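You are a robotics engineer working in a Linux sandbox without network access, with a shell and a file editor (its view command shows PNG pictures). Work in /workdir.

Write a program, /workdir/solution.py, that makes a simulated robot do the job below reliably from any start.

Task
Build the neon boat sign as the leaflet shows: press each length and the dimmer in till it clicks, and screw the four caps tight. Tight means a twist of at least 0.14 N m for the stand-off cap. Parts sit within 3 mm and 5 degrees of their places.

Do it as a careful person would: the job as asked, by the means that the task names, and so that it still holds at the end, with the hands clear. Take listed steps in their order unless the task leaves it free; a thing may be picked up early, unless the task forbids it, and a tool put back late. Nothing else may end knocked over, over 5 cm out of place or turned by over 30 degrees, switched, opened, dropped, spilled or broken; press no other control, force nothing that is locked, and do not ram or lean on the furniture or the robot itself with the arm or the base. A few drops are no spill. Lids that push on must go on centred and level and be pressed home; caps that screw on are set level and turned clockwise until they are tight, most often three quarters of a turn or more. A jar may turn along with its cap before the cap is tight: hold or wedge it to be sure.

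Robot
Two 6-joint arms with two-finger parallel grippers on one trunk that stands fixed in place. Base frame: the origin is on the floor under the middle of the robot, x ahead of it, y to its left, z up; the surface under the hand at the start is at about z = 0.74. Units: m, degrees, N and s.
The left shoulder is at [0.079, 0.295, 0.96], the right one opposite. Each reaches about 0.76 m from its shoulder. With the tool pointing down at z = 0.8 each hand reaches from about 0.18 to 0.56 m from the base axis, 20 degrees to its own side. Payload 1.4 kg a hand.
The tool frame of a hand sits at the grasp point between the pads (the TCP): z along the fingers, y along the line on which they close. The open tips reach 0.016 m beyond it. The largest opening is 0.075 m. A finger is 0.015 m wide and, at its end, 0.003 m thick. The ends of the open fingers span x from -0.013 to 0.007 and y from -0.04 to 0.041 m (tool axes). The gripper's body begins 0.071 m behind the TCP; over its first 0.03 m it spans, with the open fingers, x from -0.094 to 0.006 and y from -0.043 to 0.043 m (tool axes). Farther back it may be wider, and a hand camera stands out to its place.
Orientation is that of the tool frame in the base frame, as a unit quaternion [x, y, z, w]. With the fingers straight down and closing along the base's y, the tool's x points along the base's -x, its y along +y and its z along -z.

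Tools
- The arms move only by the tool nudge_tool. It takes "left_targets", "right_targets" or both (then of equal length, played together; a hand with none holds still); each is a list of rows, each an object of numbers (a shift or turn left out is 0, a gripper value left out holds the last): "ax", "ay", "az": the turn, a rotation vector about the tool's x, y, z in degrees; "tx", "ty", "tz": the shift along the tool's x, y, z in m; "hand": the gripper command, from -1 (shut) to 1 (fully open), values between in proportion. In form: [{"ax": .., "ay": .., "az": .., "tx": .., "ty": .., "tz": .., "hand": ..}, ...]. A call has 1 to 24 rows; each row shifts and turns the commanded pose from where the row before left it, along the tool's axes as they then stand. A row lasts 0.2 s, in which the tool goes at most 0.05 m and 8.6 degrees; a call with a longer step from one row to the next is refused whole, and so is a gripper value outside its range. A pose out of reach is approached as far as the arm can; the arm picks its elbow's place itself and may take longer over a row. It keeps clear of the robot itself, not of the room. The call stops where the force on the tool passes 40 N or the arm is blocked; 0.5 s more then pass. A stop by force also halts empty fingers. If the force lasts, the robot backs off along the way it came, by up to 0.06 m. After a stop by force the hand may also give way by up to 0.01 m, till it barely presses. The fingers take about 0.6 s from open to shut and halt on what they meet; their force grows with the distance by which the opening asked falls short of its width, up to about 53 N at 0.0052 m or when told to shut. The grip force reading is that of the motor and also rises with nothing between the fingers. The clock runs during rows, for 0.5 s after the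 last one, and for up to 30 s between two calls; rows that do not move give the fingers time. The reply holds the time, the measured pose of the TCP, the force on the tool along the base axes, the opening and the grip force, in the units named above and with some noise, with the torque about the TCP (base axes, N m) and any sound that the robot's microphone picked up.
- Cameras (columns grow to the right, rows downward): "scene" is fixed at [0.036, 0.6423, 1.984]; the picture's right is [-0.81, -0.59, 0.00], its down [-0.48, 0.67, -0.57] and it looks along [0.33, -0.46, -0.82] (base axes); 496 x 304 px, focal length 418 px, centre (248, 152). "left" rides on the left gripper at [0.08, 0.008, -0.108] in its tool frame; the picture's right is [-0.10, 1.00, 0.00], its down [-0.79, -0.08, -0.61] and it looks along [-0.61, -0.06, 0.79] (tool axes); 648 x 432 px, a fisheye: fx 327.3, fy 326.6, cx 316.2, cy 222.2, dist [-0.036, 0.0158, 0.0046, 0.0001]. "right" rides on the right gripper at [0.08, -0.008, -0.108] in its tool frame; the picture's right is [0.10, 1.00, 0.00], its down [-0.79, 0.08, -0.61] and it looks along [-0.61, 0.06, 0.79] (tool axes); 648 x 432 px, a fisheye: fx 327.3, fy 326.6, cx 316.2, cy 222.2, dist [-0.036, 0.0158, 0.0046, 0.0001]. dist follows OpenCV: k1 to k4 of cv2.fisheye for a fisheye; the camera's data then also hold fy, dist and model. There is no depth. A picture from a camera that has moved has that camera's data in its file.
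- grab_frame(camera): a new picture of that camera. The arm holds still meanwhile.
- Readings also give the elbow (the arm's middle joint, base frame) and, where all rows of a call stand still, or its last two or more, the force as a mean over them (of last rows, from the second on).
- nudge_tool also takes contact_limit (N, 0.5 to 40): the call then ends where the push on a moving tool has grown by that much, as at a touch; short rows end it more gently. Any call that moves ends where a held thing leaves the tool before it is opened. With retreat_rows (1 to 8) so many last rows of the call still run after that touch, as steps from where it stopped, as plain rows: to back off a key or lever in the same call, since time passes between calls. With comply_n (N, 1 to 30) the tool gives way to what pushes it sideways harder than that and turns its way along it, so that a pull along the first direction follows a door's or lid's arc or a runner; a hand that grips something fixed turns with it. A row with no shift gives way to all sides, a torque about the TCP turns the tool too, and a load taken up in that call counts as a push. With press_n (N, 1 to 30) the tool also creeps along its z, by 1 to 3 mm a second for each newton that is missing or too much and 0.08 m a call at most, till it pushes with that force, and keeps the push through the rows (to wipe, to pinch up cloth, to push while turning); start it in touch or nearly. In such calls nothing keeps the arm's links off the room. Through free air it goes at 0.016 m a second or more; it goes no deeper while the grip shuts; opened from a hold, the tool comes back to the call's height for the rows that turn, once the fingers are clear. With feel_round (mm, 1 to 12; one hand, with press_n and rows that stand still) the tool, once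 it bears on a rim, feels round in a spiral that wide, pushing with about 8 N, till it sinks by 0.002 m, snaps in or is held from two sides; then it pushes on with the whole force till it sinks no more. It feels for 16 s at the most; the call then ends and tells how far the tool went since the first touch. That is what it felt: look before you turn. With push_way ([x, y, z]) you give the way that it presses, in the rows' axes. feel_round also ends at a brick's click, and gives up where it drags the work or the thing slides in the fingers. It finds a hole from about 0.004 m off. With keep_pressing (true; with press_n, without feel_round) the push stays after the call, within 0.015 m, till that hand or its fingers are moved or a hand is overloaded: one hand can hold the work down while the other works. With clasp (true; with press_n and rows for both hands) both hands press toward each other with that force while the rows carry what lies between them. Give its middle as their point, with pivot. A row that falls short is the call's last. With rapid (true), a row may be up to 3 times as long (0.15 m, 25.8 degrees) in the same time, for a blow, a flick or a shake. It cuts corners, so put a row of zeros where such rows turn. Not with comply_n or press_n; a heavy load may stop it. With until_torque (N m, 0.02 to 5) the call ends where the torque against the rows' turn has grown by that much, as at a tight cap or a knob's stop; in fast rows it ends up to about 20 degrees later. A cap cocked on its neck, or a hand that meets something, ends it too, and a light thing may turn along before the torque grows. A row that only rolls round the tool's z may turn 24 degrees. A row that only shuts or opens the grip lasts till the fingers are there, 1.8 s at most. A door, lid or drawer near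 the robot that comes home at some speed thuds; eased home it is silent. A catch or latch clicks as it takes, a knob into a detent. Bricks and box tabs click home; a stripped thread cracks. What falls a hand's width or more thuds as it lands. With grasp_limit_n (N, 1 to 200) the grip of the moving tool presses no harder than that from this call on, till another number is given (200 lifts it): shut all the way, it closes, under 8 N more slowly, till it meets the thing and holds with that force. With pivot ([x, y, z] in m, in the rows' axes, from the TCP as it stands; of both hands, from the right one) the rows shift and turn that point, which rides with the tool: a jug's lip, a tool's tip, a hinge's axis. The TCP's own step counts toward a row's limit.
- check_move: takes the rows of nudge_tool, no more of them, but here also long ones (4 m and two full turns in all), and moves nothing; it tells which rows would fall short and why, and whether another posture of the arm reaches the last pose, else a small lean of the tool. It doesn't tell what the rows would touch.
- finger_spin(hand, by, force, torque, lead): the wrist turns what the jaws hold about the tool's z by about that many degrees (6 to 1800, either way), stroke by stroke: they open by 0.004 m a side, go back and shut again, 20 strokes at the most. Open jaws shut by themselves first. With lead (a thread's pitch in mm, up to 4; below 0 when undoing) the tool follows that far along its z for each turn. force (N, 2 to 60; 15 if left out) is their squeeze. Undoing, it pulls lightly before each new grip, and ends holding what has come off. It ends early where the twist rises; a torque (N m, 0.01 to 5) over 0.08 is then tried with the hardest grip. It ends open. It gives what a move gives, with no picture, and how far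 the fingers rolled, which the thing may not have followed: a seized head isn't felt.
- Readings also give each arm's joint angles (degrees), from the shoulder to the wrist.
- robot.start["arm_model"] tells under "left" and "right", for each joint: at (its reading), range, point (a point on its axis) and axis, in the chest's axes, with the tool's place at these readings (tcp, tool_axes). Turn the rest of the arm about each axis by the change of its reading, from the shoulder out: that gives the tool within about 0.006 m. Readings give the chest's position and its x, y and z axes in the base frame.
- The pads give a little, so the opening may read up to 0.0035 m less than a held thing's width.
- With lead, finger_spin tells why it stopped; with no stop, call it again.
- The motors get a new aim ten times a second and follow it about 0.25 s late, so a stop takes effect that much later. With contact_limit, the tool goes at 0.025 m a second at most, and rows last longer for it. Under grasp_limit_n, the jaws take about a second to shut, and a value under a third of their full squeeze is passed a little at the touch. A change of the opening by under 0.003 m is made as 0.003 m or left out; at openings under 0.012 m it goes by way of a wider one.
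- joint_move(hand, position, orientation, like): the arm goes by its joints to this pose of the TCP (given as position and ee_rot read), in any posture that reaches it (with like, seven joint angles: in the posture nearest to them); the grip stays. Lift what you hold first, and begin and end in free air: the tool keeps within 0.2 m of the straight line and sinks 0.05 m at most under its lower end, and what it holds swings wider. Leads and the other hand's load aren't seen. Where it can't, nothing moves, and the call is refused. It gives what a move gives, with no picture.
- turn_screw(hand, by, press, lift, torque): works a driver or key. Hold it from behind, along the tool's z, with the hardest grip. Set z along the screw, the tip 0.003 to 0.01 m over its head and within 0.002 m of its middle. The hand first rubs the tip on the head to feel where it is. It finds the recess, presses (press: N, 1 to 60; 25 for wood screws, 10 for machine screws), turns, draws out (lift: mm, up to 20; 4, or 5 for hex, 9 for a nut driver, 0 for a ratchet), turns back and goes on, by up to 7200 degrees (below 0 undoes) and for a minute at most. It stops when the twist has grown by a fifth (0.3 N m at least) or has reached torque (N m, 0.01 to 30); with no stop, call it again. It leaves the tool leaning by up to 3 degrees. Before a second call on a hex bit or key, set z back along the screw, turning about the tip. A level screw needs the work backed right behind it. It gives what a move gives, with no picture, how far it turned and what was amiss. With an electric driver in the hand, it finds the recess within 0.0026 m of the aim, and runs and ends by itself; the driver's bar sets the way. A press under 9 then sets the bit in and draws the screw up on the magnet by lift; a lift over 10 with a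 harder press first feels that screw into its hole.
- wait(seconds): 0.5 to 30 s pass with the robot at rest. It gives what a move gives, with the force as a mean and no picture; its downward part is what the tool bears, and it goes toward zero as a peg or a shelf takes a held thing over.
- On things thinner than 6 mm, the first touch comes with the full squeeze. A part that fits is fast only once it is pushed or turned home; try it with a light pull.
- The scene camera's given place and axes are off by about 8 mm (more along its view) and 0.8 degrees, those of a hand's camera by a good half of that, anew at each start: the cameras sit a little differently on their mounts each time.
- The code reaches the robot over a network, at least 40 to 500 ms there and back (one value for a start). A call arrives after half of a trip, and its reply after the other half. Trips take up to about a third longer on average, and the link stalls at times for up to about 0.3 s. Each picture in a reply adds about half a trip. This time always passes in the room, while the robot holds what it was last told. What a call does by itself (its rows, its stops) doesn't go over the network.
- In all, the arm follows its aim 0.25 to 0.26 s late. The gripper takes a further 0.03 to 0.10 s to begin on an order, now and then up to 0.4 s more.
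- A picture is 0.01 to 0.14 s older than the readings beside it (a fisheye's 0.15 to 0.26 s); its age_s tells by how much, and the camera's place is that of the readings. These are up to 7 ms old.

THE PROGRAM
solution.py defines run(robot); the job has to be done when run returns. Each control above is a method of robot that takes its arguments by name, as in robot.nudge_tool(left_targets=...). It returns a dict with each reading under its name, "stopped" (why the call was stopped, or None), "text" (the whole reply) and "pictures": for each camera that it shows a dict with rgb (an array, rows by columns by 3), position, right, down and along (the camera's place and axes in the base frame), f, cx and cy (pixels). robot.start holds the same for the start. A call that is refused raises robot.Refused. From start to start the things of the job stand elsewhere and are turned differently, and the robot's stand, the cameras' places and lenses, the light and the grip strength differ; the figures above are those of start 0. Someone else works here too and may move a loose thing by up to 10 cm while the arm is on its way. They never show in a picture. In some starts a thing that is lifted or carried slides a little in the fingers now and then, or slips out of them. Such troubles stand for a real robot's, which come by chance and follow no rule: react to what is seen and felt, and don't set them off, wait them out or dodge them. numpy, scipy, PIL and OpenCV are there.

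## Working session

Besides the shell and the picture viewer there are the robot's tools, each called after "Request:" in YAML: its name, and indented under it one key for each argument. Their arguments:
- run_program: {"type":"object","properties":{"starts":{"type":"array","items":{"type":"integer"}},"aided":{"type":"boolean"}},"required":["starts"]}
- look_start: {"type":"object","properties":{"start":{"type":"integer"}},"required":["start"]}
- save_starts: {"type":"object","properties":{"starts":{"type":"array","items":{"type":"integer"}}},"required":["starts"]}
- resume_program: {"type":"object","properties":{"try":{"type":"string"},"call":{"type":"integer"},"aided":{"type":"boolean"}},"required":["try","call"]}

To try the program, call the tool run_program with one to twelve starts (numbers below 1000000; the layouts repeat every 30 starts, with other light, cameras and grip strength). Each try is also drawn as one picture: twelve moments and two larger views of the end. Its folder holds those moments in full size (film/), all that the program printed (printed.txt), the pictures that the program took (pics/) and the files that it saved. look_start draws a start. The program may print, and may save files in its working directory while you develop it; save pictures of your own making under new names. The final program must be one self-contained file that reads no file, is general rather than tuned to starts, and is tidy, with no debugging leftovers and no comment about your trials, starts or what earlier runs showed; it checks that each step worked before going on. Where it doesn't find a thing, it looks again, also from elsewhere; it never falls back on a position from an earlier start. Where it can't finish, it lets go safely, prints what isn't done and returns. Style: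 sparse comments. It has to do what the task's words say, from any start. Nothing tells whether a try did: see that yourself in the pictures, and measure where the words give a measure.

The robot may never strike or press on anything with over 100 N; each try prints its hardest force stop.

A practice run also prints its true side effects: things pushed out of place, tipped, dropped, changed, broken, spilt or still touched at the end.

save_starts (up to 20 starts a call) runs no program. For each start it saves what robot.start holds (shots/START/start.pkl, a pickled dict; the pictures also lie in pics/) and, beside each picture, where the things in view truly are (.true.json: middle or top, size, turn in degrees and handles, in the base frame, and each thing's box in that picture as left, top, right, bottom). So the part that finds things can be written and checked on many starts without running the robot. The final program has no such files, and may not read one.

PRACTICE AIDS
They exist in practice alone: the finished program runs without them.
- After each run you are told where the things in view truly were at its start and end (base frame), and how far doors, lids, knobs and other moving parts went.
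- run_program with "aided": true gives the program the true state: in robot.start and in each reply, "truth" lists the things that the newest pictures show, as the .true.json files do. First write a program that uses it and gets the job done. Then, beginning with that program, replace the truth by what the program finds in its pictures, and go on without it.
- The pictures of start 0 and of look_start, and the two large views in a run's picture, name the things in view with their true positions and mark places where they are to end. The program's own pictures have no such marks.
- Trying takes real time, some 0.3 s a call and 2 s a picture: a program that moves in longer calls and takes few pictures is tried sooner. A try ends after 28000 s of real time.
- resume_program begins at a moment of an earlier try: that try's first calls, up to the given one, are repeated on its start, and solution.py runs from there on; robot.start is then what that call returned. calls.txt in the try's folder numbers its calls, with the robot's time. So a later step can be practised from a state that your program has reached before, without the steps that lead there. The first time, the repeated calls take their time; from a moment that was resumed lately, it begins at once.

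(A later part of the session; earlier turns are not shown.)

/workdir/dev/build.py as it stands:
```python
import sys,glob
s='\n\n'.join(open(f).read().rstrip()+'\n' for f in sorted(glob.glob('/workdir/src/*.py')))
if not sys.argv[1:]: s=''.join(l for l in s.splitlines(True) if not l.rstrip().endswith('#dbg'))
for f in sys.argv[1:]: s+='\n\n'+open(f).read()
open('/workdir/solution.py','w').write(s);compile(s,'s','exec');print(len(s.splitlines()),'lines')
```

Request:
run_program:
  starts: [33,48,51,53,101,108,110,42,55,32,36,40]
  aided: true

```text
start 33: the program ran to its end; ended at 403 s after 219 calls; force stops 0; side effects: none; picture: runs/036_start33/film.png
truly, at the start (base frame, m): sign backboard middle [0.412, -0.203, 0.758], turned -92.0 degrees; neon wave middle [0.219, -0.389, 0.748], turned 97.0 degrees; neon wave middle [0.311, -0.489, 0.748], turned -106.0 degrees; neon hull middle [0.251, 0.13, 0.748], turned -86.0 degrees; neon deck line middle [0.553, 0.2, 0.746], turned 25.0 degrees; neon mast middle [0.311, 0.115, 0.748], turned -4.0 degrees; neon pennant middle [0.307, 0.285, 0.746], turned 29.0 degrees; neon mainsail middle [0.41, 0.055, 0.748], turned -87.0 degrees; neon jib middle [0.608, 0.074, 0.748], turned 1.0 degrees; neon sun middle [0.401, -0.475, 0.748], turned -66.0 degrees; neon horizon middle [0.322, -0.646, 0.746], turned -22.0 degrees; long neon gleam middle [0.515, 0.295, 0.746], turned -53.0 degrees; short neon gleam middle [0.423, 0.251, 0.746], turned 123.0 degrees; neon gull middle [0.216, -0.572, 0.748], turned -145.0 degrees; neon gull middle [0.429, -0.604, 0.748], turned 108.0 degrees; dimmer middle [0.36, 0.264, 0.75], turned -176.0 degrees
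truly, at the end (base frame, m): sign backboard middle [0.412, -0.203, 0.758], turned -92.0 degrees; neon wave middle [0.219, -0.389, 0.748], turned 97.0 degrees; neon wave middle [0.311, -0.489, 0.748], turned -106.0 degrees; neon hull middle [0.251, 0.13, 0.748], turned -86.0 degrees; neon deck line middle [0.553, 0.2, 0.746], turned 25.0 degrees; neon mast middle [0.311, 0.115, 0.748], turned -4.0 degrees; neon mainsail middle [0.448, -0.202, 0.776], turned -92.0 degrees; neon jib middle [0.573, 0.068, 0.748], turned -62.0 degrees; neon sun middle [0.401, -0.475, 0.748], turned -66.0 degrees; neon horizon middle [0.322, -0.646, 0.746], turned -22.0 degrees; neon gull middle [0.216, -0.572, 0.748], turned -145.0 degrees; neon gull middle [0.429, -0.604, 0.748], turned 108.0 degrees; dimmer middle [0.36, 0.264, 0.75], turned -176.0 degrees; stand-off cap middle [0.558, -0.481, 0.746], turned -132.0 degrees; stand-off cap middle [0.529, -0.717, 0.746], turned 124.0 degrees; stand-off cap middle [0.51, -0.576, 0.746], turned 144.0 degrees
Setback: the mainsail does not click
Setback: the mainsail does not click
Setback: the mainsail does not click
  XP grip at [ 6.27 -6.16] most 37
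XNONE mainsail 36
XPOKE none 38
TROUBLE the mainsail does not click 
  XP grip at [ 7.06 -5.52] most 37
XNONE mainsail 36
TROUBLE the mainsail does not click 
XPOKE none 38
TROUBLE the mainsail does not click 
  XP grip at [ 12.27 -12.27] most 37
XCLICK mainsail centre 36
END 403.1

start 48: the program ran to its end; ended at 435 s after 233 calls; force stops 0; side effects: none; picture: runs/036_start48/film.png
truly, at the start (base frame, m): sign backboard middle [0.37, -0.05, 0.758], turned -90.0 degrees; neon wave middle [0.291, -0.294, 0.748], turned 170.0 degrees; neon wave middle [0.566, -0.482, 0.748], turned -46.0 degrees; neon hull middle [0.258, 0.241, 0.748], turned -77.0 degrees; neon deck line middle [0.252, 0.438, 0.746], turned 80.0 degrees; neon mast middle [0.35, 0.231, 0.746], turned -15.0 degrees; neon pennant middle [0.527, 0.333, 0.746], turned 127.0 degrees; neon mainsail middle [0.479, 0.203, 0.748], turned -83.0 degrees; neon jib middle [0.454, 0.318, 0.748], turned 179.0 degrees; neon sun middle [0.464, -0.302, 0.748], turned 131.0 degrees; neon horizon middle [0.561, -0.262, 0.746], turned -97.0 degrees; long neon gleam middle [0.637, 0.384, 0.746], turned 125.0 degrees; short neon gleam middle [0.369, 0.372, 0.746], turned -44.0 degrees; neon gull middle [0.395, -0.468, 0.748], turned -104.0 degrees; neon gull middle [0.355, -0.364, 0.748], turned 22.0 degrees; dimmer middle [0.326, 0.459, 0.75], turned 39.0 degrees
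truly, at the end (base frame, m): sign backboard middle [0.37, -0.05, 0.758], turned -90.0 degrees; neon wave middle [0.291, -0.294, 0.748], turned 170.0 degrees; neon hull middle [0.258, 0.241, 0.748], turned -77.0 degrees; neon deck line middle [0.252, 0.438, 0.746], turned 80.0 degrees; neon mast middle [0.35, 0.231, 0.746], turned -15.0 degrees; neon pennant middle [0.527, 0.333, 0.746], turned 127.0 degrees; neon mainsail middle [0.405, -0.047, 0.777], turned -90.0 degrees; neon jib middle [0.454, 0.318, 0.748], turned 179.0 degrees; neon sun middle [0.464, -0.302, 0.748], turned 131.0 degrees; neon horizon middle [0.561, -0.262, 0.746], turned -97.0 degrees; long neon gleam middle [0.637, 0.384, 0.746], turned 125.0 degrees; short neon gleam middle [0.369, 0.372, 0.746], turned -44.0 degrees; neon gull middle [0.395, -0.468, 0.748], turned -104.0 degrees; neon gull middle [0.355, -0.364, 0.748], turned 22.0 degrees; dimmer middle [0.326, 0.459, 0.75], turned 39.0 degrees; stand-off cap middle [0.691, -0.261, 0.746], turned 17.0 degrees
Setback: the mainsail does not click
Setback: the mainsail does not click
Setback: the mainsail does not click
Setback: the mainsail does not click
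Setback: the mainsail does not click
  XP grip at [ 7.23 -7.29] most 30
XNONE mainsail 30
XPOKE none 38
TROUBLE the mainsail does not click 
  XP grip at [ 5.17 -4.61] most 35
XNONE mainsail 35
TROUBLE the mainsail does not click 
XPOKE none 38
TROUBLE the mainsail does not click 
  XP grip at [ 7.77 -6.93] most 30
XNONE mainsail 30
TROUBLE the mainsail does not click 
XPOKE none 38
TROUBLE the mainsail does not click 
END 434.6

start 51: the program ran to its end; ended at 251 s after 141 calls; force stops 0; side effects: none; picture: runs/036_start51/film.png
truly, at the start (base frame, m): sign backboard middle [0.395, 0.1, 0.758], turned -90.0 degrees; neon wave middle [0.27, -0.2, 0.748], turned -126.0 degrees; neon wave middle [0.549, -0.4, 0.748], turned 23.0 degrees; neon hull middle [0.231, 0.406, 0.748], turned -83.0 degrees; neon deck line middle [0.576, 0.086, 0.746], turned 82.0 degrees; neon mast middle [0.33, 0.444, 0.748], turned -3.0 degrees; neon pennant middle [0.372, 0.48, 0.746], turned -55.0 degrees; neon mainsail middle [0.451, 0.349, 0.748], turned -103.0 degrees; neon jib middle [0.587, 0.358, 0.748], turned -53.0 degrees; neon sun middle [0.538, -0.249, 0.748], turned 178.0 degrees; neon horizon middle [0.416, -0.411, 0.746], turned -47.0 degrees; long neon gleam middle [0.45, 0.49, 0.746], turned 135.0 degrees; short neon gleam middle [0.313, 0.335, 0.746], turned 49.0 degrees; neon gull middle [0.447, -0.29, 0.748], turned -52.0 degrees; neon gull middle [0.211, -0.063, 0.748], turned 148.0 degrees; dimmer middle [0.316, 0.574, 0.75], turned -135.0 degrees
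truly, at the end (base frame, m): sign backboard middle [0.395, 0.1, 0.758], turned -90.0 degrees; neon wave middle [0.27, -0.2, 0.748], turned -126.0 degrees; neon wave middle [0.549, -0.4, 0.748], turned 23.0 degrees; neon hull middle [0.231, 0.406, 0.748], turned -83.0 degrees; neon deck line middle [0.576, 0.086, 0.746], turned 82.0 degrees; neon pennant middle [0.372, 0.48, 0.746], turned -55.0 degrees; neon mainsail middle [0.431, 0.103, 0.776], turned -90.0 degrees; neon jib middle [0.426, 0.213, 0.776], turned -90.0 degrees; neon sun middle [0.538, -0.249, 0.748], turned 178.0 degrees; neon horizon middle [0.416, -0.411, 0.746], turned -47.0 degrees; long neon gleam middle [0.45, 0.49, 0.746], turned 135.0 degrees; short neon gleam middle [0.313, 0.335, 0.746], turned 49.0 degrees; neon gull middle [0.447, -0.29, 0.748], turned -52.0 degrees; neon gull middle [0.211, -0.063, 0.748], turned 148.0 degrees; dimmer middle [0.316, 0.574, 0.75], turned -135.0 degrees; stand-off cap middle [0.602, -0.318, 0.746], turned 55.0 degrees
  XP grip at [ 6.07 -5.32] most 35
XCLICK mainsail centre 35
  XP grip at [-7.29 -5.2 ] most 40
XCLICK jib clips 25
END 250.5

start 53: the program ran to its end; ended at 490 s after 213 calls; force stops 0; side effects: none; picture: runs/036_start53/film.png
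truly, at the start (base frame, m): sign backboard middle [0.396, -0.002, 0.758], turned -91.0 degrees; neon wave middle [0.216, -0.169, 0.748], turned -93.0 degrees; neon wave middle [0.311, -0.291, 0.748], turned -88.0 degrees; neon hull middle [0.299, 0.319, 0.748], turned -88.0 degrees; neon deck line middle [0.348, 0.293, 0.748], turned -90.0 degrees; neon mast middle [0.529, 0.4, 0.746], turned -3.0 degrees; neon pennant middle [0.236, 0.258, 0.746], turned -175.0 degrees; neon mainsail middle [0.442, 0.299, 0.748], turned -95.0 degrees; neon jib middle [0.241, 0.501, 0.748], turned -12.0 degrees; neon sun middle [0.257, -0.536, 0.748], turned 62.0 degrees; neon horizon middle [0.545, -0.332, 0.746], turned -39.0 degrees; long neon gleam middle [0.45, 0.419, 0.746], turned -63.0 degrees; short neon gleam middle [0.552, 0.527, 0.746], turned 19.0 degrees; neon gull middle [0.216, -0.409, 0.748], turned 159.0 degrees; neon gull middle [0.42, -0.296, 0.748], turned 33.0 degrees; dimmer middle [0.232, 0.392, 0.75], turned -167.0 degrees
truly, at the end (base frame, m): sign backboard middle [0.396, -0.002, 0.758], turned -91.0 degrees; neon wave middle [0.216, -0.169, 0.748], turned -93.0 degrees; neon wave middle [0.311, -0.291, 0.748], turned -88.0 degrees; neon hull middle [0.299, 0.319, 0.748], turned -88.0 degrees; neon deck line middle [0.348, 0.293, 0.748], turned -90.0 degrees; neon mast middle [0.529, 0.4, 0.746], turned -3.0 degrees; neon pennant middle [0.236, 0.258, 0.746], turned -175.0 degrees; neon mainsail middle [0.431, 0.001, 0.777], turned -91.0 degrees; neon jib middle [0.241, 0.501, 0.748], turned -12.0 degrees; neon sun middle [0.257, -0.536, 0.748], turned 62.0 degrees; neon horizon middle [0.545, -0.332, 0.746], turned -39.0 degrees; long neon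 gleam middle [0.45, 0.419, 0.746], turned -63.0 degrees; short neon gleam middle [0.552, 0.527, 0.746], turned 19.0 degrees; neon gull middle [0.216, -0.409, 0.748], turned 159.0 degrees; neon gull middle [0.42, -0.296, 0.748], turned 33.0 degrees; dimmer middle [0.232, 0.392, 0.75], turned -167.0 degrees
Setback: the mainsail does not click
Setback: the mainsail does not click
Setback: the mainsail does not click
Setback: the mainsail does not click
  XP grip at [ 5.39 -4.38] most 31
XNONE mainsail 30
XPOKE none 38
TROUBLE the mainsail does not click 
  XP grip at [ 5.03 -2.09] most 31
XNONE mainsail 30
TROUBLE the mainsail does not click 
XPOKE none 38
TROUBLE the mainsail does not click 
  XP grip at [ 5.69 -4.77] most 31
XNONE mainsail 30
TROUBLE the mainsail does not click 
END 489.6

start 101: the program ran to its end; ended at 423 s after 203 calls; force stops 0; side effects: none; picture: runs/036_start101/film.png
truly, at the start (base frame, m): sign backboard middle [0.532, 0.013, 0.758], turned -93.0 degrees; neon wave middle [0.337, -0.063, 0.748], turned 98.0 degrees; neon wave middle [0.414, -0.366, 0.748], turned -168.0 degrees; neon hull middle [0.344, 0.318, 0.748], turned -72.0 degrees; neon deck line middle [0.595, 0.47, 0.746], turned -99.0 degrees; neon mast middle [0.391, 0.546, 0.746], turned 47.0 degrees; neon pennant middle [0.509, 0.419, 0.746], turned -112.0 degrees; neon mainsail middle [0.689, 0.314, 0.748], turned -60.0 degrees; neon jib middle [0.538, 0.315, 0.748], turned 92.0 degrees; neon sun middle [0.641, -0.235, 0.748], turned -173.0 degrees; neon horizon middle [0.361, -0.261, 0.746], turned -156.0 degrees; long neon gleam middle [0.338, 0.095, 0.746], turned -84.0 degrees; short neon gleam middle [0.449, 0.444, 0.746], turned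 -31.0 degrees; neon gull middle [0.55, -0.456, 0.748], turned 79.0 degrees; neon gull middle [0.6, -0.38, 0.748], turned -117.0 degrees; dimmer middle [0.433, 0.31, 0.75], turned -174.0 degrees
truly, at the end (base frame, m): sign backboard middle [0.532, 0.013, 0.758], turned -93.0 degrees; neon wave middle [0.337, -0.063, 0.748], turned 98.0 degrees; neon wave middle [0.414, -0.366, 0.748], turned -168.0 degrees; neon hull middle [0.344, 0.318, 0.748], turned -72.0 degrees; neon deck line middle [0.595, 0.47, 0.746], turned -99.0 degrees; neon mast middle [0.391, 0.546, 0.746], turned 47.0 degrees; neon pennant middle [0.509, 0.419, 0.746], turned -112.0 degrees; neon mainsail middle [0.568, 0.014, 0.777], turned -93.0 degrees; neon jib middle [0.538, 0.315, 0.748], turned 92.0 degrees; neon sun middle [0.641, -0.235, 0.748], turned -173.0 degrees; neon horizon middle [0.361, -0.261, 0.746], turned -156.0 degrees; long neon gleam middle [0.338, 0.095, 0.746], turned -84.0 degrees; short neon gleam middle [0.449, 0.444, 0.746], turned -31.0 degrees; neon gull middle [0.55, -0.456, 0.748], turned 79.0 degrees; neon gull middle [0.6, -0.38, 0.748], turned -117.0 degrees; dimmer middle [0.433, 0.31, 0.75], turned -174.0 degrees
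Setback: the mainsail does not click
Setback: the mainsail does not click
Setback: the mainsail does not click
Setback: the mainsail does not click
  XP grip at [  8.54 -48.42] most 25
XNONE mainsail 25
  XP grip at [ 9.89 -9.49] most 24
XNONE mainsail 24
TROUBLE the mainsail does not click 
XPOKE none 33
TROUBLE the mainsail does not click 
XPOKE none 28
TROUBLE the mainsail does not click 
  XP grip at [ 4.39 -2.96] most 24
XNONE mainsail 24
TROUBLE the mainsail does not click 
END 422.6

start 108: the program ran to its end; ended at 416 s after 219 calls; force stops 0; side effects: none; picture: runs/036_start108/film.png
truly, at the start (base frame, m): sign backboard middle [0.37, -0.05, 0.758], turned -90.0 degrees; neon wave middle [0.291, -0.294, 0.748], turned 170.0 degrees; neon wave middle [0.566, -0.482, 0.748], turned -46.0 degrees; neon hull middle [0.258, 0.241, 0.748], turned -77.0 degrees; neon deck line middle [0.252, 0.438, 0.746], turned 80.0 degrees; neon mast middle [0.35, 0.231, 0.746], turned -15.0 degrees; neon pennant middle [0.527, 0.333, 0.746], turned 127.0 degrees; neon mainsail middle [0.479, 0.203, 0.748], turned -83.0 degrees; neon jib middle [0.454, 0.318, 0.748], turned 179.0 degrees; neon sun middle [0.464, -0.302, 0.748], turned 131.0 degrees; neon horizon middle [0.561, -0.262, 0.746], turned -97.0 degrees; long neon gleam middle [0.637, 0.384, 0.746], turned 125.0 degrees; short neon gleam middle [0.369, 0.372, 0.746], turned -44.0 degrees; neon gull middle [0.395, -0.468, 0.748], turned -104.0 degrees; neon gull middle [0.355, -0.364, 0.748], turned 22.0 degrees; dimmer middle [0.326, 0.459, 0.75], turned 39.0 degrees
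truly, at the end (base frame, m): sign backboard middle [0.37, -0.05, 0.758], turned -90.0 degrees; neon wave middle [0.291, -0.294, 0.748], turned 170.0 degrees; neon wave middle [0.566, -0.482, 0.748], turned -46.0 degrees; neon hull middle [0.258, 0.241, 0.748], turned -77.0 degrees; neon deck line middle [0.252, 0.438, 0.746], turned 80.0 degrees; neon mast middle [0.35, 0.231, 0.746], turned -15.0 degrees; neon pennant middle [0.527, 0.333, 0.746], turned 127.0 degrees; neon mainsail middle [0.406, -0.047, 0.777], turned -90.0 degrees; neon jib middle [0.454, 0.318, 0.748], turned 179.0 degrees; neon sun middle [0.464, -0.302, 0.748], turned 131.0 degrees; neon horizon middle [0.561, -0.262, 0.746], turned -97.0 degrees; long neon gleam middle [0.637, 0.384, 0.746], turned 125.0 degrees; short neon gleam middle [0.369, 0.372, 0.746], turned -44.0 degrees; neon gull middle [0.395, -0.468, 0.748], turned -104.0 degrees; neon gull middle [0.355, -0.364, 0.748], turned 22.0 degrees; dimmer middle [0.326, 0.459, 0.75], turned 39.0 degrees
Setback: the mainsail does not click
Setback: the mainsail does not click
Setback: the mainsail does not click
Setback: the mainsail does not click
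Setback: the mainsail does not click
  XP grip at [ 6.69 -6.25] most 30
XNONE mainsail 30
XPOKE none 38
TROUBLE the mainsail does not click 
  XP grip at [ 7.2  -5.12] most 35
XNONE mainsail 35
TROUBLE the mainsail does not click 
XPOKE none 38
TROUBLE the mainsail does not click 
  XP grip at [ 7.52 -6.54] most 30
XNONE mainsail 30
TROUBLE the mainsail does not click 
XPOKE none 38
TROUBLE the mainsail does not click 
END 415.5

start 110: the program ran to its end; ended at 468 s after 230 calls; force stops 0; side effects: none; picture: runs/036_start110/film.png
truly, at the start (base frame, m): sign backboard middle [0.405, -0.137, 0.758], turned 85.0 degrees; neon wave middle [0.356, -0.429, 0.748], turned -5.0 degrees; neon wave middle [0.315, -0.537, 0.748], turned -101.0 degrees; neon hull middle [0.407, 0.437, 0.748], turned -11.0 degrees; neon deck line middle [0.351, 0.369, 0.746], turned 171.0 degrees; neon mast middle [0.291, 0.144, 0.746], turned 165.0 degrees; neon pennant middle [0.6, 0.239, 0.746], turned 15.0 degrees; neon mainsail middle [0.592, 0.134, 0.748], turned -61.0 degrees; neon jib middle [0.409, 0.272, 0.748], turned -90.0 degrees; neon sun middle [0.757, -0.347, 0.748], turned 164.0 degrees; neon horizon middle [0.306, -0.367, 0.746], turned -5.0 degrees; long neon gleam middle [0.408, 0.185, 0.746], turned 72.0 degrees; short neon gleam middle [0.317, 0.301, 0.746], turned 0.0 degrees; neon gull middle [0.465, -0.626, 0.748], turned 50.0 degrees; neon gull middle [0.489, -0.503, 0.748], turned 9.0 degrees; dimmer middle [0.567, 0.326, 0.75], turned -24.0 degrees
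truly, at the end (base frame, m): sign backboard middle [0.405, -0.137, 0.758], turned 85.0 degrees; neon wave middle [0.356, -0.429, 0.748], turned -5.0 degrees; neon wave middle [0.315, -0.537, 0.748], turned -101.0 degrees; neon hull middle [0.407, 0.437, 0.748], turned -11.0 degrees; neon deck line middle [0.351, 0.369, 0.746], turned 171.0 degrees; neon mast middle [0.291, 0.144, 0.746], turned 165.0 degrees; neon pennant middle [0.6, 0.239, 0.746], turned 15.0 degrees; neon mainsail middle [0.369, -0.137, 0.776], turned 85.0 degrees; neon jib middle [0.409, 0.272, 0.748], turned -90.0 degrees; neon sun middle [0.757, -0.347, 0.748], turned 164.0 degrees; neon horizon middle [0.306, -0.367, 0.746], turned -5.0 degrees; long neon gleam middle [0.408, 0.185, 0.746], turned 72.0 degrees; short neon gleam middle [0.317, 0.301, 0.746], turned 0.0 degrees; neon gull middle [0.465, -0.626, 0.748], turned 50.0 degrees; neon gull middle [0.489, -0.503, 0.748], turned 9.0 degrees; dimmer middle [0.567, 0.326, 0.75], turned -24.0 degrees
Setback: the mainsail does not click
Setback: the mainsail does not click
Setback: the mainsail does not click
  XP grip at [ 11.16 -11.16] most 41
XNONE mainsail 36
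XPOKE none 38
TROUBLE the mainsail does not click 
  XP grip at [ 5.98 -5.27] most 41
XNONE mainsail 36
TROUBLE the mainsail does not click 
XPOKE none 33
TROUBLE the mainsail does not click 
  XP grip at [ 12.13 -14.35] most 41
XCLICK mainsail grip 36
END 468.0

start 42: the program ran to its end; ended at 433 s after 207 calls; force stops 0; side effects: none; picture: runs/036_start42/film.png
truly, at the start (base frame, m): sign backboard middle [0.483, 0.054, 0.758], turned -93.0 degrees; neon wave middle [0.522, -0.346, 0.748], turned 80.0 degrees; neon wave middle [0.347, -0.353, 0.748], turned 172.0 degrees; neon hull middle [0.285, 0.309, 0.748], turned -86.0 degrees; neon deck line middle [0.294, 0.027, 0.746], turned -66.0 degrees; neon mast middle [0.373, 0.355, 0.748], turned 18.0 degrees; neon pennant middle [0.284, 0.156, 0.746], turned 128.0 degrees; neon mainsail middle [0.471, 0.354, 0.748], turned -171.0 degrees; neon jib middle [0.621, 0.32, 0.748], turned 4.0 degrees; neon sun middle [0.523, -0.214, 0.748], turned -71.0 degrees; neon horizon middle [0.679, -0.26, 0.746], turned 9.0 degrees; long neon gleam middle [0.29, 0.547, 0.746], turned 155.0 degrees; short neon gleam middle [0.635, 0.464, 0.746], turned -132.0 degrees; neon gull middle [0.378, -0.182, 0.748], turned -68.0 degrees; neon gull middle [0.616, -0.189, 0.748], turned 97.0 degrees; dimmer middle [0.469, 0.618, 0.75], turned -162.0 degrees
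truly, at the end (base frame, m): sign backboard middle [0.483, 0.054, 0.758], turned -93.0 degrees; neon wave middle [0.522, -0.346, 0.748], turned 80.0 degrees; neon hull middle [0.285, 0.309, 0.748], turned -86.0 degrees; neon deck line middle [0.294, 0.027, 0.746], turned -66.0 degrees; neon mast middle [0.373, 0.355, 0.748], turned 18.0 degrees; neon pennant middle [0.284, 0.156, 0.746], turned 128.0 degrees; neon mainsail middle [0.519, 0.055, 0.777], turned -93.0 degrees; neon jib middle [0.621, 0.32, 0.748], turned 4.0 degrees; neon sun middle [0.523, -0.214, 0.748], turned -71.0 degrees; neon horizon middle [0.679, -0.26, 0.746], turned 9.0 degrees; long neon gleam middle [0.29, 0.547, 0.746], turned 155.0 degrees; short neon gleam middle [0.635, 0.464, 0.746], turned -132.0 degrees; neon gull middle [0.616, -0.189, 0.748], turned 97.0 degrees; dimmer middle [0.469, 0.618, 0.75], turned -162.0 degrees; stand-off cap middle [0.541, -0.486, 0.746], turned -67.0 degrees; stand-off cap middle [0.449, -0.439, 0.746], turned 160.0 degrees
Setback: the mainsail does not click
Setback: the mainsail does not click
Setback: the mainsail does not click
Setback: the mainsail does not click
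  XP grip at [  9.6  -11.23] most 28
XNONE mainsail 28
XPOKE none 38
TROUBLE the mainsail does not click 
  XP grip at [ 10.12 -10.33] most 28
XNONE mainsail 28
TROUBLE the mainsail does not click 
XPOKE none 33
TROUBLE the mainsail does not click 
  XP grip at [ 9.85 -9.15] most 25
XNONE mainsail 25
TROUBLE the mainsail does not click 
END 432.5

start 55: the program ran to its end; ended at 420 s after 194 calls; force stops 0; side effects: none; picture: runs/036_start55/film.png
truly, at the start (base frame, m): sign backboard middle [0.445, 0.0, 0.758], turned -90.0 degrees; neon wave middle [0.28, -0.123, 0.748], turned -91.0 degrees; neon wave middle [0.341, -0.276, 0.748], turned -95.0 degrees; neon hull middle [0.283, 0.336, 0.748], turned -86.0 degrees; neon deck line middle [0.419, 0.271, 0.748], turned -78.0 degrees; neon mast middle [0.46, 0.349, 0.748], turned 0.0 degrees; neon pennant middle [0.439, 0.519, 0.746], turned 139.0 degrees; neon mainsail middle [0.528, 0.52, 0.748], turned 10.0 degrees; neon jib middle [0.536, 0.367, 0.748], turned 179.0 degrees; neon sun middle [0.467, -0.254, 0.748], turned -91.0 degrees; neon horizon middle [0.483, -0.466, 0.746], turned -72.0 degrees; long neon gleam middle [0.385, 0.44, 0.746], turned 116.0 degrees; short neon gleam middle [0.473, 0.234, 0.746], turned 113.0 degrees; neon gull middle [0.392, -0.459, 0.748], turned 0.0 degrees; neon gull middle [0.465, -0.36, 0.748], turned 11.0 degrees; dimmer middle [0.624, 0.309, 0.75], turned 29.0 degrees
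truly, at the end (base frame, m): sign backboard middle [0.445, 0.0, 0.758], turned -90.0 degrees; neon wave middle [0.28, -0.123, 0.748], turned -91.0 degrees; neon wave middle [0.341, -0.276, 0.748], turned -95.0 degrees; neon hull middle [0.283, 0.336, 0.748], turned -86.0 degrees; neon deck line middle [0.419, 0.271, 0.748], turned -78.0 degrees; neon mast middle [0.46, 0.349, 0.748], turned 0.0 degrees; neon pennant middle [0.439, 0.519, 0.746], turned 139.0 degrees; neon mainsail middle [0.48, 0.003, 0.777], turned -90.0 degrees; neon jib middle [0.536, 0.367, 0.748], turned 179.0 degrees; neon sun middle [0.467, -0.254, 0.748], turned -91.0 degrees; neon horizon middle [0.483, -0.466, 0.746], turned -72.0 degrees; long neon gleam middle [0.385, 0.44, 0.746], turned 116.0 degrees; short neon gleam middle [0.473, 0.234, 0.746], turned 113.0 degrees; neon gull middle [0.392, -0.459, 0.748], turned 0.0 degrees; neon gull middle [0.465, -0.36, 0.748], turned 11.0 degrees; dimmer middle [0.624, 0.309, 0.75], turned 29.0 degrees
Setback: the mainsail does not click
Setback: the mainsail does not click
Setback: the mainsail does not click
  XP grip at [ 11.02 -10.52] most 29
XNONE mainsail 29
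XPOKE none 38
TROUBLE the mainsail does not click 
  XP grip at [  9.29 -10.24] most 29
XNONE mainsail 29
TROUBLE the mainsail does not click 
XPOKE none 38
TROUBLE the mainsail does not click 
END 419.9

start 32: the program ran to its end; ended at 413 s after 218 calls; force stops 0; side effects: none; picture: runs/036_start32/film.png
truly, at the start (base frame, m): sign backboard middle [0.394, -0.061, 0.758], turned -97.0 degrees; neon wave middle [0.265, -0.332, 0.748], turned -85.0 degrees; neon wave middle [0.303, -0.433, 0.748], turned -6.0 degrees; neon hull middle [0.223, 0.265, 0.748], turned -121.0 degrees; neon deck line middle [0.619, 0.309, 0.746], turned 92.0 degrees; neon mast middle [0.319, 0.245, 0.748], turned 5.0 degrees; neon pennant middle [0.345, 0.435, 0.746], turned 99.0 degrees; neon mainsail middle [0.416, 0.206, 0.748], turned -82.0 degrees; neon jib middle [0.427, 0.309, 0.748], turned -97.0 degrees; neon sun middle [0.506, -0.613, 0.748], turned -46.0 degrees; neon horizon middle [0.384, -0.354, 0.746], turned 26.0 degrees; long neon gleam middle [0.513, 0.312, 0.746], turned -78.0 degrees; short neon gleam middle [0.501, 0.416, 0.746], turned 54.0 degrees; neon gull middle [0.385, -0.543, 0.748], turned 1.0 degrees; neon gull middle [0.306, -0.55, 0.748], turned -57.0 degrees; dimmer middle [0.27, 0.451, 0.75], turned -162.0 degrees
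truly, at the end (base frame, m): sign backboard middle [0.394, -0.061, 0.758], turned -97.0 degrees; neon wave middle [0.265, -0.332, 0.748], turned -85.0 degrees; neon wave middle [0.303, -0.433, 0.748], turned -6.0 degrees; neon hull middle [0.223, 0.265, 0.748], turned -121.0 degrees; neon deck line middle [0.619, 0.309, 0.746], turned 92.0 degrees; neon mast middle [0.319, 0.245, 0.748], turned 5.0 degrees; neon pennant middle [0.345, 0.435, 0.746], turned 99.0 degrees; neon mainsail middle [0.43, -0.062, 0.777], turned -97.0 degrees; neon jib middle [0.427, 0.309, 0.748], turned -97.0 degrees; neon sun middle [0.506, -0.613, 0.748], turned -46.0 degrees; neon horizon middle [0.384, -0.354, 0.746], turned 26.0 degrees; long neon gleam middle [0.513, 0.312, 0.746], turned -78.0 degrees; short neon gleam middle [0.501, 0.416, 0.746], turned 54.0 degrees; neon gull middle [0.385, -0.543, 0.748], turned 1.0 degrees; neon gull middle [0.306, -0.55, 0.748], turned -57.0 degrees; dimmer middle [0.27, 0.451, 0.75], turned -162.0 degrees
Setback: the mainsail does not click
Setback: the mainsail does not click
Setback: the mainsail does not click
Setback: the mainsail does not click
  XP grip at [ 11.87 -11.03] most 34
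XNONE mainsail 34
XPOKE none 38
TROUBLE the mainsail does not click 
  XP grip at [ 6.21 -3.07] most 34
XNONE mainsail 34
TROUBLE the mainsail does not click 
XPOKE none 38
TROUBLE the mainsail does not click 
  XP grip at [ 5.02 -2.59] most 29
XNONE mainsail 29
TROUBLE the mainsail does not click 
END 413.3

start 36: the program ran to its end; ended at 452 s after 225 calls; force stops 0; side effects: none; picture: runs/036_start36/film.png
truly, at the start (base frame, m): sign backboard middle [0.455, 0.001, 0.758], turned -90.0 degrees; neon wave middle [0.439, -0.438, 0.748], turned -171.0 degrees; neon wave middle [0.344, -0.292, 0.748], turned -93.0 degrees; neon hull middle [0.31, 0.298, 0.748], turned -91.0 degrees; neon deck line middle [0.266, 0.004, 0.746], turned -118.0 degrees; neon mast middle [0.516, 0.264, 0.746], turned -119.0 degrees; neon pennant middle [0.361, 0.487, 0.746], turned 113.0 degrees; neon mainsail middle [0.669, 0.306, 0.748], turned -133.0 degrees; neon jib middle [0.509, 0.396, 0.748], turned 87.0 degrees; neon sun middle [0.626, -0.342, 0.748], turned -86.0 degrees; neon horizon middle [0.426, -0.34, 0.746], turned -49.0 degrees; long neon gleam middle [0.412, 0.464, 0.746], turned -90.0 degrees; short neon gleam middle [0.613, 0.55, 0.746], turned 170.0 degrees; neon gull middle [0.526, -0.359, 0.748], turned -166.0 degrees; neon gull middle [0.289, -0.521, 0.748], turned -55.0 degrees; dimmer middle [0.384, 0.343, 0.75], turned 118.0 degrees
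truly, at the end (base frame, m): sign backboard middle [0.455, 0.001, 0.758], turned -90.0 degrees; neon wave middle [0.439, -0.438, 0.748], turned -171.0 degrees; neon wave middle [0.344, -0.292, 0.748], turned -93.0 degrees; neon hull middle [0.31, 0.298, 0.748], turned -91.0 degrees; neon deck line middle [0.266, 0.004, 0.746], turned -118.0 degrees; neon mast middle [0.516, 0.264, 0.746], turned -119.0 degrees; neon pennant middle [0.361, 0.487, 0.746], turned 113.0 degrees; neon mainsail middle [0.491, 0.004, 0.776], turned -90.0 degrees; neon jib middle [0.509, 0.396, 0.748], turned 87.0 degrees; neon sun middle [0.626, -0.342, 0.748], turned -86.0 degrees; neon horizon middle [0.426, -0.34, 0.746], turned -49.0 degrees; long neon gleam middle [0.412, 0.464, 0.746], turned -90.0 degrees; short neon gleam middle [0.613, 0.55, 0.746], turned 170.0 degrees; neon gull middle [0.526, -0.359, 0.748], turned -166.0 degrees; neon gull middle [0.289, -0.521, 0.748], turned -55.0 degrees; dimmer middle [0.384, 0.343, 0.75], turned 118.0 degrees
Setback: the mainsail does not click
Setback: the mainsail does not click
Setback: the mainsail does not click
  XP grip at [ 10.6  -11.44] most 29
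XNONE mainsail 29
XPOKE none 38
TROUBLE the mainsail does not click 
  XP grip at [ 11.06 -10.54] most 28
XNONE mainsail 28
TROUBLE the mainsail does not click 
XPOKE none 33
TROUBLE the mainsail does not click 
  XP grip at [  8.71 -10.89] most 28
XCLICK mainsail grip 28
END 451.5

start 40: the program ran to its end; ended at 460 s after 197 calls; force stops 0; side effects: none; picture: runs/036_start40/film.png
truly, at the start (base frame, m): sign backboard middle [0.487, -0.135, 0.758], turned -89.0 degrees; neon wave middle [0.285, -0.404, 0.748], turned -86.0 degrees; neon wave middle [0.684, -0.569, 0.748], turned 27.0 degrees; neon hull middle [0.294, 0.05, 0.748], turned -86.0 degrees; neon deck line middle [0.477, 0.347, 0.746], turned -34.0 degrees; neon mast middle [0.388, 0.132, 0.748], turned -3.0 degrees; neon pennant middle [0.284, 0.347, 0.746], turned 118.0 degrees; neon mainsail middle [0.699, 0.147, 0.748], turned -143.0 degrees; neon jib middle [0.504, 0.168, 0.748], turned -70.0 degrees; neon sun middle [0.388, -0.612, 0.748], turned -120.0 degrees; neon horizon middle [0.495, -0.418, 0.746], turned 72.0 degrees; long neon gleam middle [0.721, 0.263, 0.746], turned -25.0 degrees; short neon gleam middle [0.387, 0.253, 0.746], turned -83.0 degrees; neon gull middle [0.568, -0.59, 0.748], turned -150.0 degrees; neon gull middle [0.42, -0.47, 0.748], turned 68.0 degrees; dimmer middle [0.356, 0.392, 0.75], turned 75.0 degrees
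truly, at the end (base frame, m): sign backboard middle [0.487, -0.135, 0.758], turned -89.0 degrees; neon wave middle [0.285, -0.404, 0.748], turned -86.0 degrees; neon wave middle [0.684, -0.569, 0.748], turned 27.0 degrees; neon hull middle [0.294, 0.05, 0.748], turned -86.0 degrees; neon deck line middle [0.477, 0.347, 0.746], turned -34.0 degrees; neon mainsail middle [0.522, -0.132, 0.776], turned -89.0 degrees; neon jib middle [0.515, -0.022, 0.776], turned -90.0 degrees; neon sun middle [0.388, -0.612, 0.748], turned -120.0 degrees; neon horizon middle [0.495, -0.418, 0.746], turned 72.0 degrees; long neon gleam middle [0.721, 0.263, 0.746], turned -25.0 degrees; neon gull middle [0.568, -0.59, 0.748], turned -150.0 degrees; neon gull middle [0.42, -0.47, 0.748], turned 68.0 degrees; dimmer middle [0.356, 0.392, 0.75], turned 75.0 degrees; stand-off cap middle [0.581, -0.463, 0.746], turned -70.0 degrees; stand-off cap middle [0.34, -0.474, 0.746], turned 19.0 degrees; stand-off cap middle [0.741, -0.437, 0.746], turned -43.0 degrees
Setback: the jib does not click
  XP grip at [ 10.68 -11.45] most 31
XCLICK mainsail box 14
  XP grip at [-7.  -7.3] most 27
XNONE jib 25
XPOKE none 38
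TROUBLE the jib does not click 
  XP grip at [-7.81 -4.05] most 27
XCLICK jib grip 21
END 459.9
```

```bash
cd /workdir; python3 dev/build.py; for s in 42 55; do echo "== 032 $s"; awk '/MOVE mainsail.* seat/{p=1} /PRESSED mainsail/{if(p)print; p=0} p' runs/032_start$s/log.txt | grep -i "push\|MOVE\|off\|snap\|PRESSED" | cut -c1-170 | tail -6; echo "== 036 $s"; awk '/MOVE mainsail.* seat/{p=1} /PRESSED mainsail/{if(p)print; p=0} p' runs/036_start$s/log.txt | grep -i "push\|MOVE\|off\|snap\|PRESSED" | cut -c1-140 | awk 'NR<=7 || NR>22'; done; grep -n "log(" src/40_arm.py | cut -c1-260 | tail -3
```

```text
2615 lines
== 032 42
MOVE mainsail left cost 1.1 seat None from [0.47 0.35 0.74] to [-0.    0.04] hold [ 13.62 -14.87  19.56] tilt 24 t 471.7 call 279
  off [ 0.6   0.36  0.55  0.34 -0.99 -0.97 -1.01 -1.02  6.51  4.95  5.77  4.04] F [-1.3  1.1  3.4] [([0.518, 0.054, 0.78], -93.0, 2)]
  #302 nudge_tool: heard: snap
    push 23 cost 0.2 slant [0. 0.] F [-2.7  2.3  6.5] lead [ 0.    8.03  4.27  1.71 -5.04 -0.63] moved [ 1.2   1.24 -4.43] w 10.5 ['snap']
  PRESSED mainsail True short 0.0
== 036 42
MOVE mainsail left cost 1.1 seat None from [0.47 0.35 0.74] to [-0.    0.04] hold [ 13.62 -14.87  19.56] tilt 24 t 85.2 call 52
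  off [-0.2  -0.4  -0.24 -0.41 -0.82 -0.81 -0.84 -0.86  5.73  4.52  5.12  3.75] F [ 0.9 -1.9  3.2] [([0.518, 0.055, 0.781], -93.0, 2)]
    push 11 cost 0.0 slant [0. 0.] F [-3.2  2.   4.5] lead [ 0.    3.84  2.06  0.99 -2.31 -0.25] moved [-0.62 -0.28 -0.45] w 10.9 []
    push 11 cost 0.1 slant [0. 0.] F [-3.1  2.6  4.6] lead [ 0.    3.95  2.16  1.82 -2.78  0.03] moved [ 0.32  0.48 -0.43] w 10.9 []
    push 11 cost 0.0 slant [0. 0.] F [-0.7  0.5  6.4] lead [ 0.    3.91  2.12  1.52 -1.86  0.04] moved [ 0.91  0.32 -2.14] w 10.9 []
    push 11 cost 0.1 slant [0. 0.] F [-2.6  3.2  7.7] lead [ 0.    3.84  2.04  0.94 -3.12 -0.41] moved [-0.51 -1.39 -0.38] w 10.9 []
    push 14 cost 0.1 slant [0. 0.] F [-3.1  2.3  7.9] lead [ 0.    4.88  2.6   1.18 -4.01 -0.54] moved [-0.41 -0.67 -0.19] w 10.9 []
    push 28 cost 0.2 slant [0. 0.] F [-0.7  1.3  9. ] lead [ 0.    9.94  5.31  2.61 -4.75 -0.53] moved [-0.38 -0.54 -0.22] w 10.9 []
    push 28 cost 0.3 slant [0. 0.] F [-4.8  3.3  6.5] lead [ 0.   10.21  5.58  4.76 -6.04  0.1 ] moved [0.11 0.16 0.07] w 10.9 []
    push 28 cost 0.1 slant [0. 0.] F [-4.5  3.3  7.7] lead [ 0.   10.11  5.47  3.91 -3.75  0.14] moved [0.46 0.44 0.04] w 10.9 []
    push 28 cost 0.3 slant [0.   0.05] F [-3.4  2.8  7.1] lead [ 0.46 10.    5.45  3.54 -5.78 -0.64] moved [-0.41 -0.91 -0.01] w 10.9 []
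  PRESSED mainsail False short 0.0
== 032 55
MOVE mainsail left cost 1.2 seat None from [0.46 0.5  0.74] to [-0.    0.04] hold [ 10.93 -11.1   18.5 ] tilt 0 t 595.1 call 330
  off [-0.4  -1.03 -0.52 -1.05 -0.9  -0.86 -0.96 -1.    7.3   4.77  6.41  3.91] F [-2.8  2.4  2.2] [([0.48, 0.003, 0.782], -90.0, 3)]
  #353 nudge_tool: heard: snap
    push 23 cost 0.4 slant [0. 0.] F [-4.8  5.8  5.7] lead [ 0.    7.85  4.02 -0.42 -7.53 -0.17] moved [ 0.77 -0.54 -5.95] w 10.9 ['snap']
  PRESSED mainsail True short 0.0
== 036 55
MOVE mainsail left cost 1.1 seat None from [0.56 0.53 0.74] to [-0.    0.04] hold [ 13.62 -14.87  19.56] tilt 24 t 135.5 call 69
  off [ 1.39  0.95  1.31  0.95 -0.03  0.01 -0.07 -0.1   3.59  6.    4.18  6.32] F [-2.9  2.5  2.7] [([0.481, 0.002, 0.781], -90.0, 2)]
    push 11 cost 0.0 slant [0. 0.] F [-4.   3.4  4.2] lead [ 0.    3.77  1.95 -0.05 -2.24 -0.47] moved [-0.77 -0.02 -5.19] w 10.9 []
    push 11 cost 0.1 slant [0. 0.] F [-4.7  3.9  5.4] lead [ 0.    3.86  2.03  0.64 -2.85 -0.24] moved [-0.93 -0.96 -0.61] w 10.9 []
    push 11 cost 0.0 slant [0. 0.] F [-1.6 -0.2  7.2] lead [ 0.    3.85  2.02  0.58 -1.96 -0.17] moved [1.13 1.15 0.08] w 10.9 []
    push 11 cost 0.1 slant [0. 0.] F [-2.3  2.3  6. ] lead [ 0.    3.74  1.91 -0.34 -3.11 -0.64] moved [-1.35 -1.68 -0.11] w 10.9 []
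    push 14 cost 0.1 slant [0. 0.] F [ 2.4 -1.8  7. ] lead [ 0.    4.76  2.42 -0.45 -4.11 -0.84] moved [-0.07 -0.93  0.08] w 10.9 []
    push 29 cost 0.2 slant [0. 0.] F [-2.3  2.2  7.8] lead [ 0.   10.16  5.34  1.57 -5.04 -0.45] moved [ 1.14  1.55 -0.08] w 10.9 []
    push 29 cost 0.4 slant [0.   0.05] F [-3.3  2.9  7.4] lead [ 0.43 10.31  5.57  3.17 -6.02 -0.33] moved [-0.   -0.06 -0.22] w 10.9 []
    push 29 cost 0.4 slant [0.   0.05] F [-1.   0.   8.3] lead [ 0.42  9.99  5.24  0.58 -6.75 -1.31] moved [ 0.15 -0.02  0.11] w 10.9 []
    push 29 cost 0.2 slant [0. 0.] F [-6.3  5.   6.4] lead [ 0.    9.93  5.11 -0.24 -5.69 -1.2 ] moved [ 0.22  0.58 -0.02] w 10.9 []
  PRESSED mainsail False short 0.0
151:            log('  UNSETTLED',self.q-last) #dbg
155:        if self.adrift: log('  ADRIFT',self.q-last) #dbg
237:        log('    push %.0f cost %.1f slant'%(force,cost.min()),PUSHES[cost.argmin(),:2],'F',self.force,'lead',lead,'moved',(self.tool-self.tool_at(q0))[:3,3]*1000,'w %.1f'%(self.width*1000),[s for s,_ in self.sounds]) #dbg
```

```bash
cd /workdir && wc -l solution.py && awk 'length>135 {print FILENAME": "FNR": "length}' solution.py; diff tmp/solution_035.py solution.py
```

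```text
2615 solution.py
solution.py: 2317: 139
1290c1290
<             line = apply(inv(self.board @ place.seat) @ thing.pose, thing.shape.line)
---
>             line = apply(inv(board.pose @ place.seat) @ thing.pose, thing.shape.line)
1292a1293,1295
>         board = fit_board(picture, self.places, self.board, (0.004,) * 3 + (1,) * 3, (8, 5, 3, 3))
>         if board.share < 0.45:  # fitted parts would pass for strays
>             return []
1294c1297
<         picture.clear = covered(picture, [(self.board @ p.seat, p.shape) for p in filled])
---
>         picture.clear = covered(picture, [(board.pose @ p.seat, p.shape) for p in filled])
2127a2131
> AMISS, OFF_STUD = 0.0035, 0.009  # a part lies amiss so far from its place; a cap that has been turned, only so far from its stud
2251c2255,2256
<         off = apply(inv(seat) @ fit.pose, key_points(place)) - key_points(place)
---
>         points = key_points(place) + (shape.name == 'cap') * shape.height * UP  # the tilt of a round top is unsure
>         off = apply(inv(seat) @ fit.pose, points) - points
2255c2260
<         elif fit.share >= 0.5 and (norm(off[:, :2]).max() > 0.0035 or resists):
---
>         elif fit.share >= 0.5 and (norm(off[:, :2]).max() > (OFF_STUD if place.turned else AMISS) or resists):
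2307a2313,2322
>     def approach(self, move):
>         """Keeps the hand from taking a cap whose thread may have caught, as the board would come along."""
>         lies = super().approach(move)
>         for place in self.bench.places:
>             if place.turned and place.shape is move.thing.shape.upright and norm((self.bench.board @ place.seat - lies)[:2, 3]) < OFF_STUD:
>                 self.bench.remove(move.thing)
>                 place.state = 'loose' if place.state == 'empty' else place.state
>                 raise Trouble('the cap is on a stud already')
>         return lies
> 
2358c2373
<         """An arm, and its poses on the board for a long stroke; a different one at each try."""
---
>         """An arm, and its poses on the board for a long stroke; a different one after two tries."""
2366c2381
<         _, arm, tools = sorted(options, key=lambda option: option[0])[(place.tries - 1) % min(len(options), 3)]
---
>         _, arm, tools = sorted(options, key=lambda option: option[0])[max(place.tries - 2, 0) % min(len(options), 3)]
2370c2385
<         """Finds the board, and sees that the cap sits on its stud."""
---
>         """Finds the board and the cap. This view is slanted, so a doubt only calls for the look from above of the next try."""
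2373,2377c2388,2392
<         seat = board @ place.seat
<         fit = fit_shape([picture], place.shape, seat, (0.0002, 0.0002, 0.004, 1, 1, 1), (8, 5, 3, 3))
<         perched = fit.pose[2, 3] - seat[2, 3] > 0.0035 and place.tries == 1
<         if place.turned < CAUGHT_TURN and (fit.share < 0.3 or perched):
<             raise Trouble('the cap does not sit on its stud')
---
>         if place.tries == 1 and place.turned < CAUGHT_TURN:
>             seat = board @ place.seat
>             fit = fit_shape([picture], place.shape, seat, (0.0002, 0.0002, 0.004, 1, 1, 1), (8, 5, 3, 3))
>             if fit.share < 0.3 or fit.pose[2, 3] - seat[2, 3] > 0.0035:
>                 raise Trouble('the cap may not sit on its stud')
2436c2451,2452
< TRIES = 9  # setbacks allowed for each part
---
> TRIES = 9  # setbacks allowed for each part in a round
> ROUNDS = 3  # that a step gets before the next one is begun
2581c2597
<         for step in steps[:-1] + steps:
---
>         for step in [step for step in steps[:-1] for _ in range(ROUNDS)] + steps:
```

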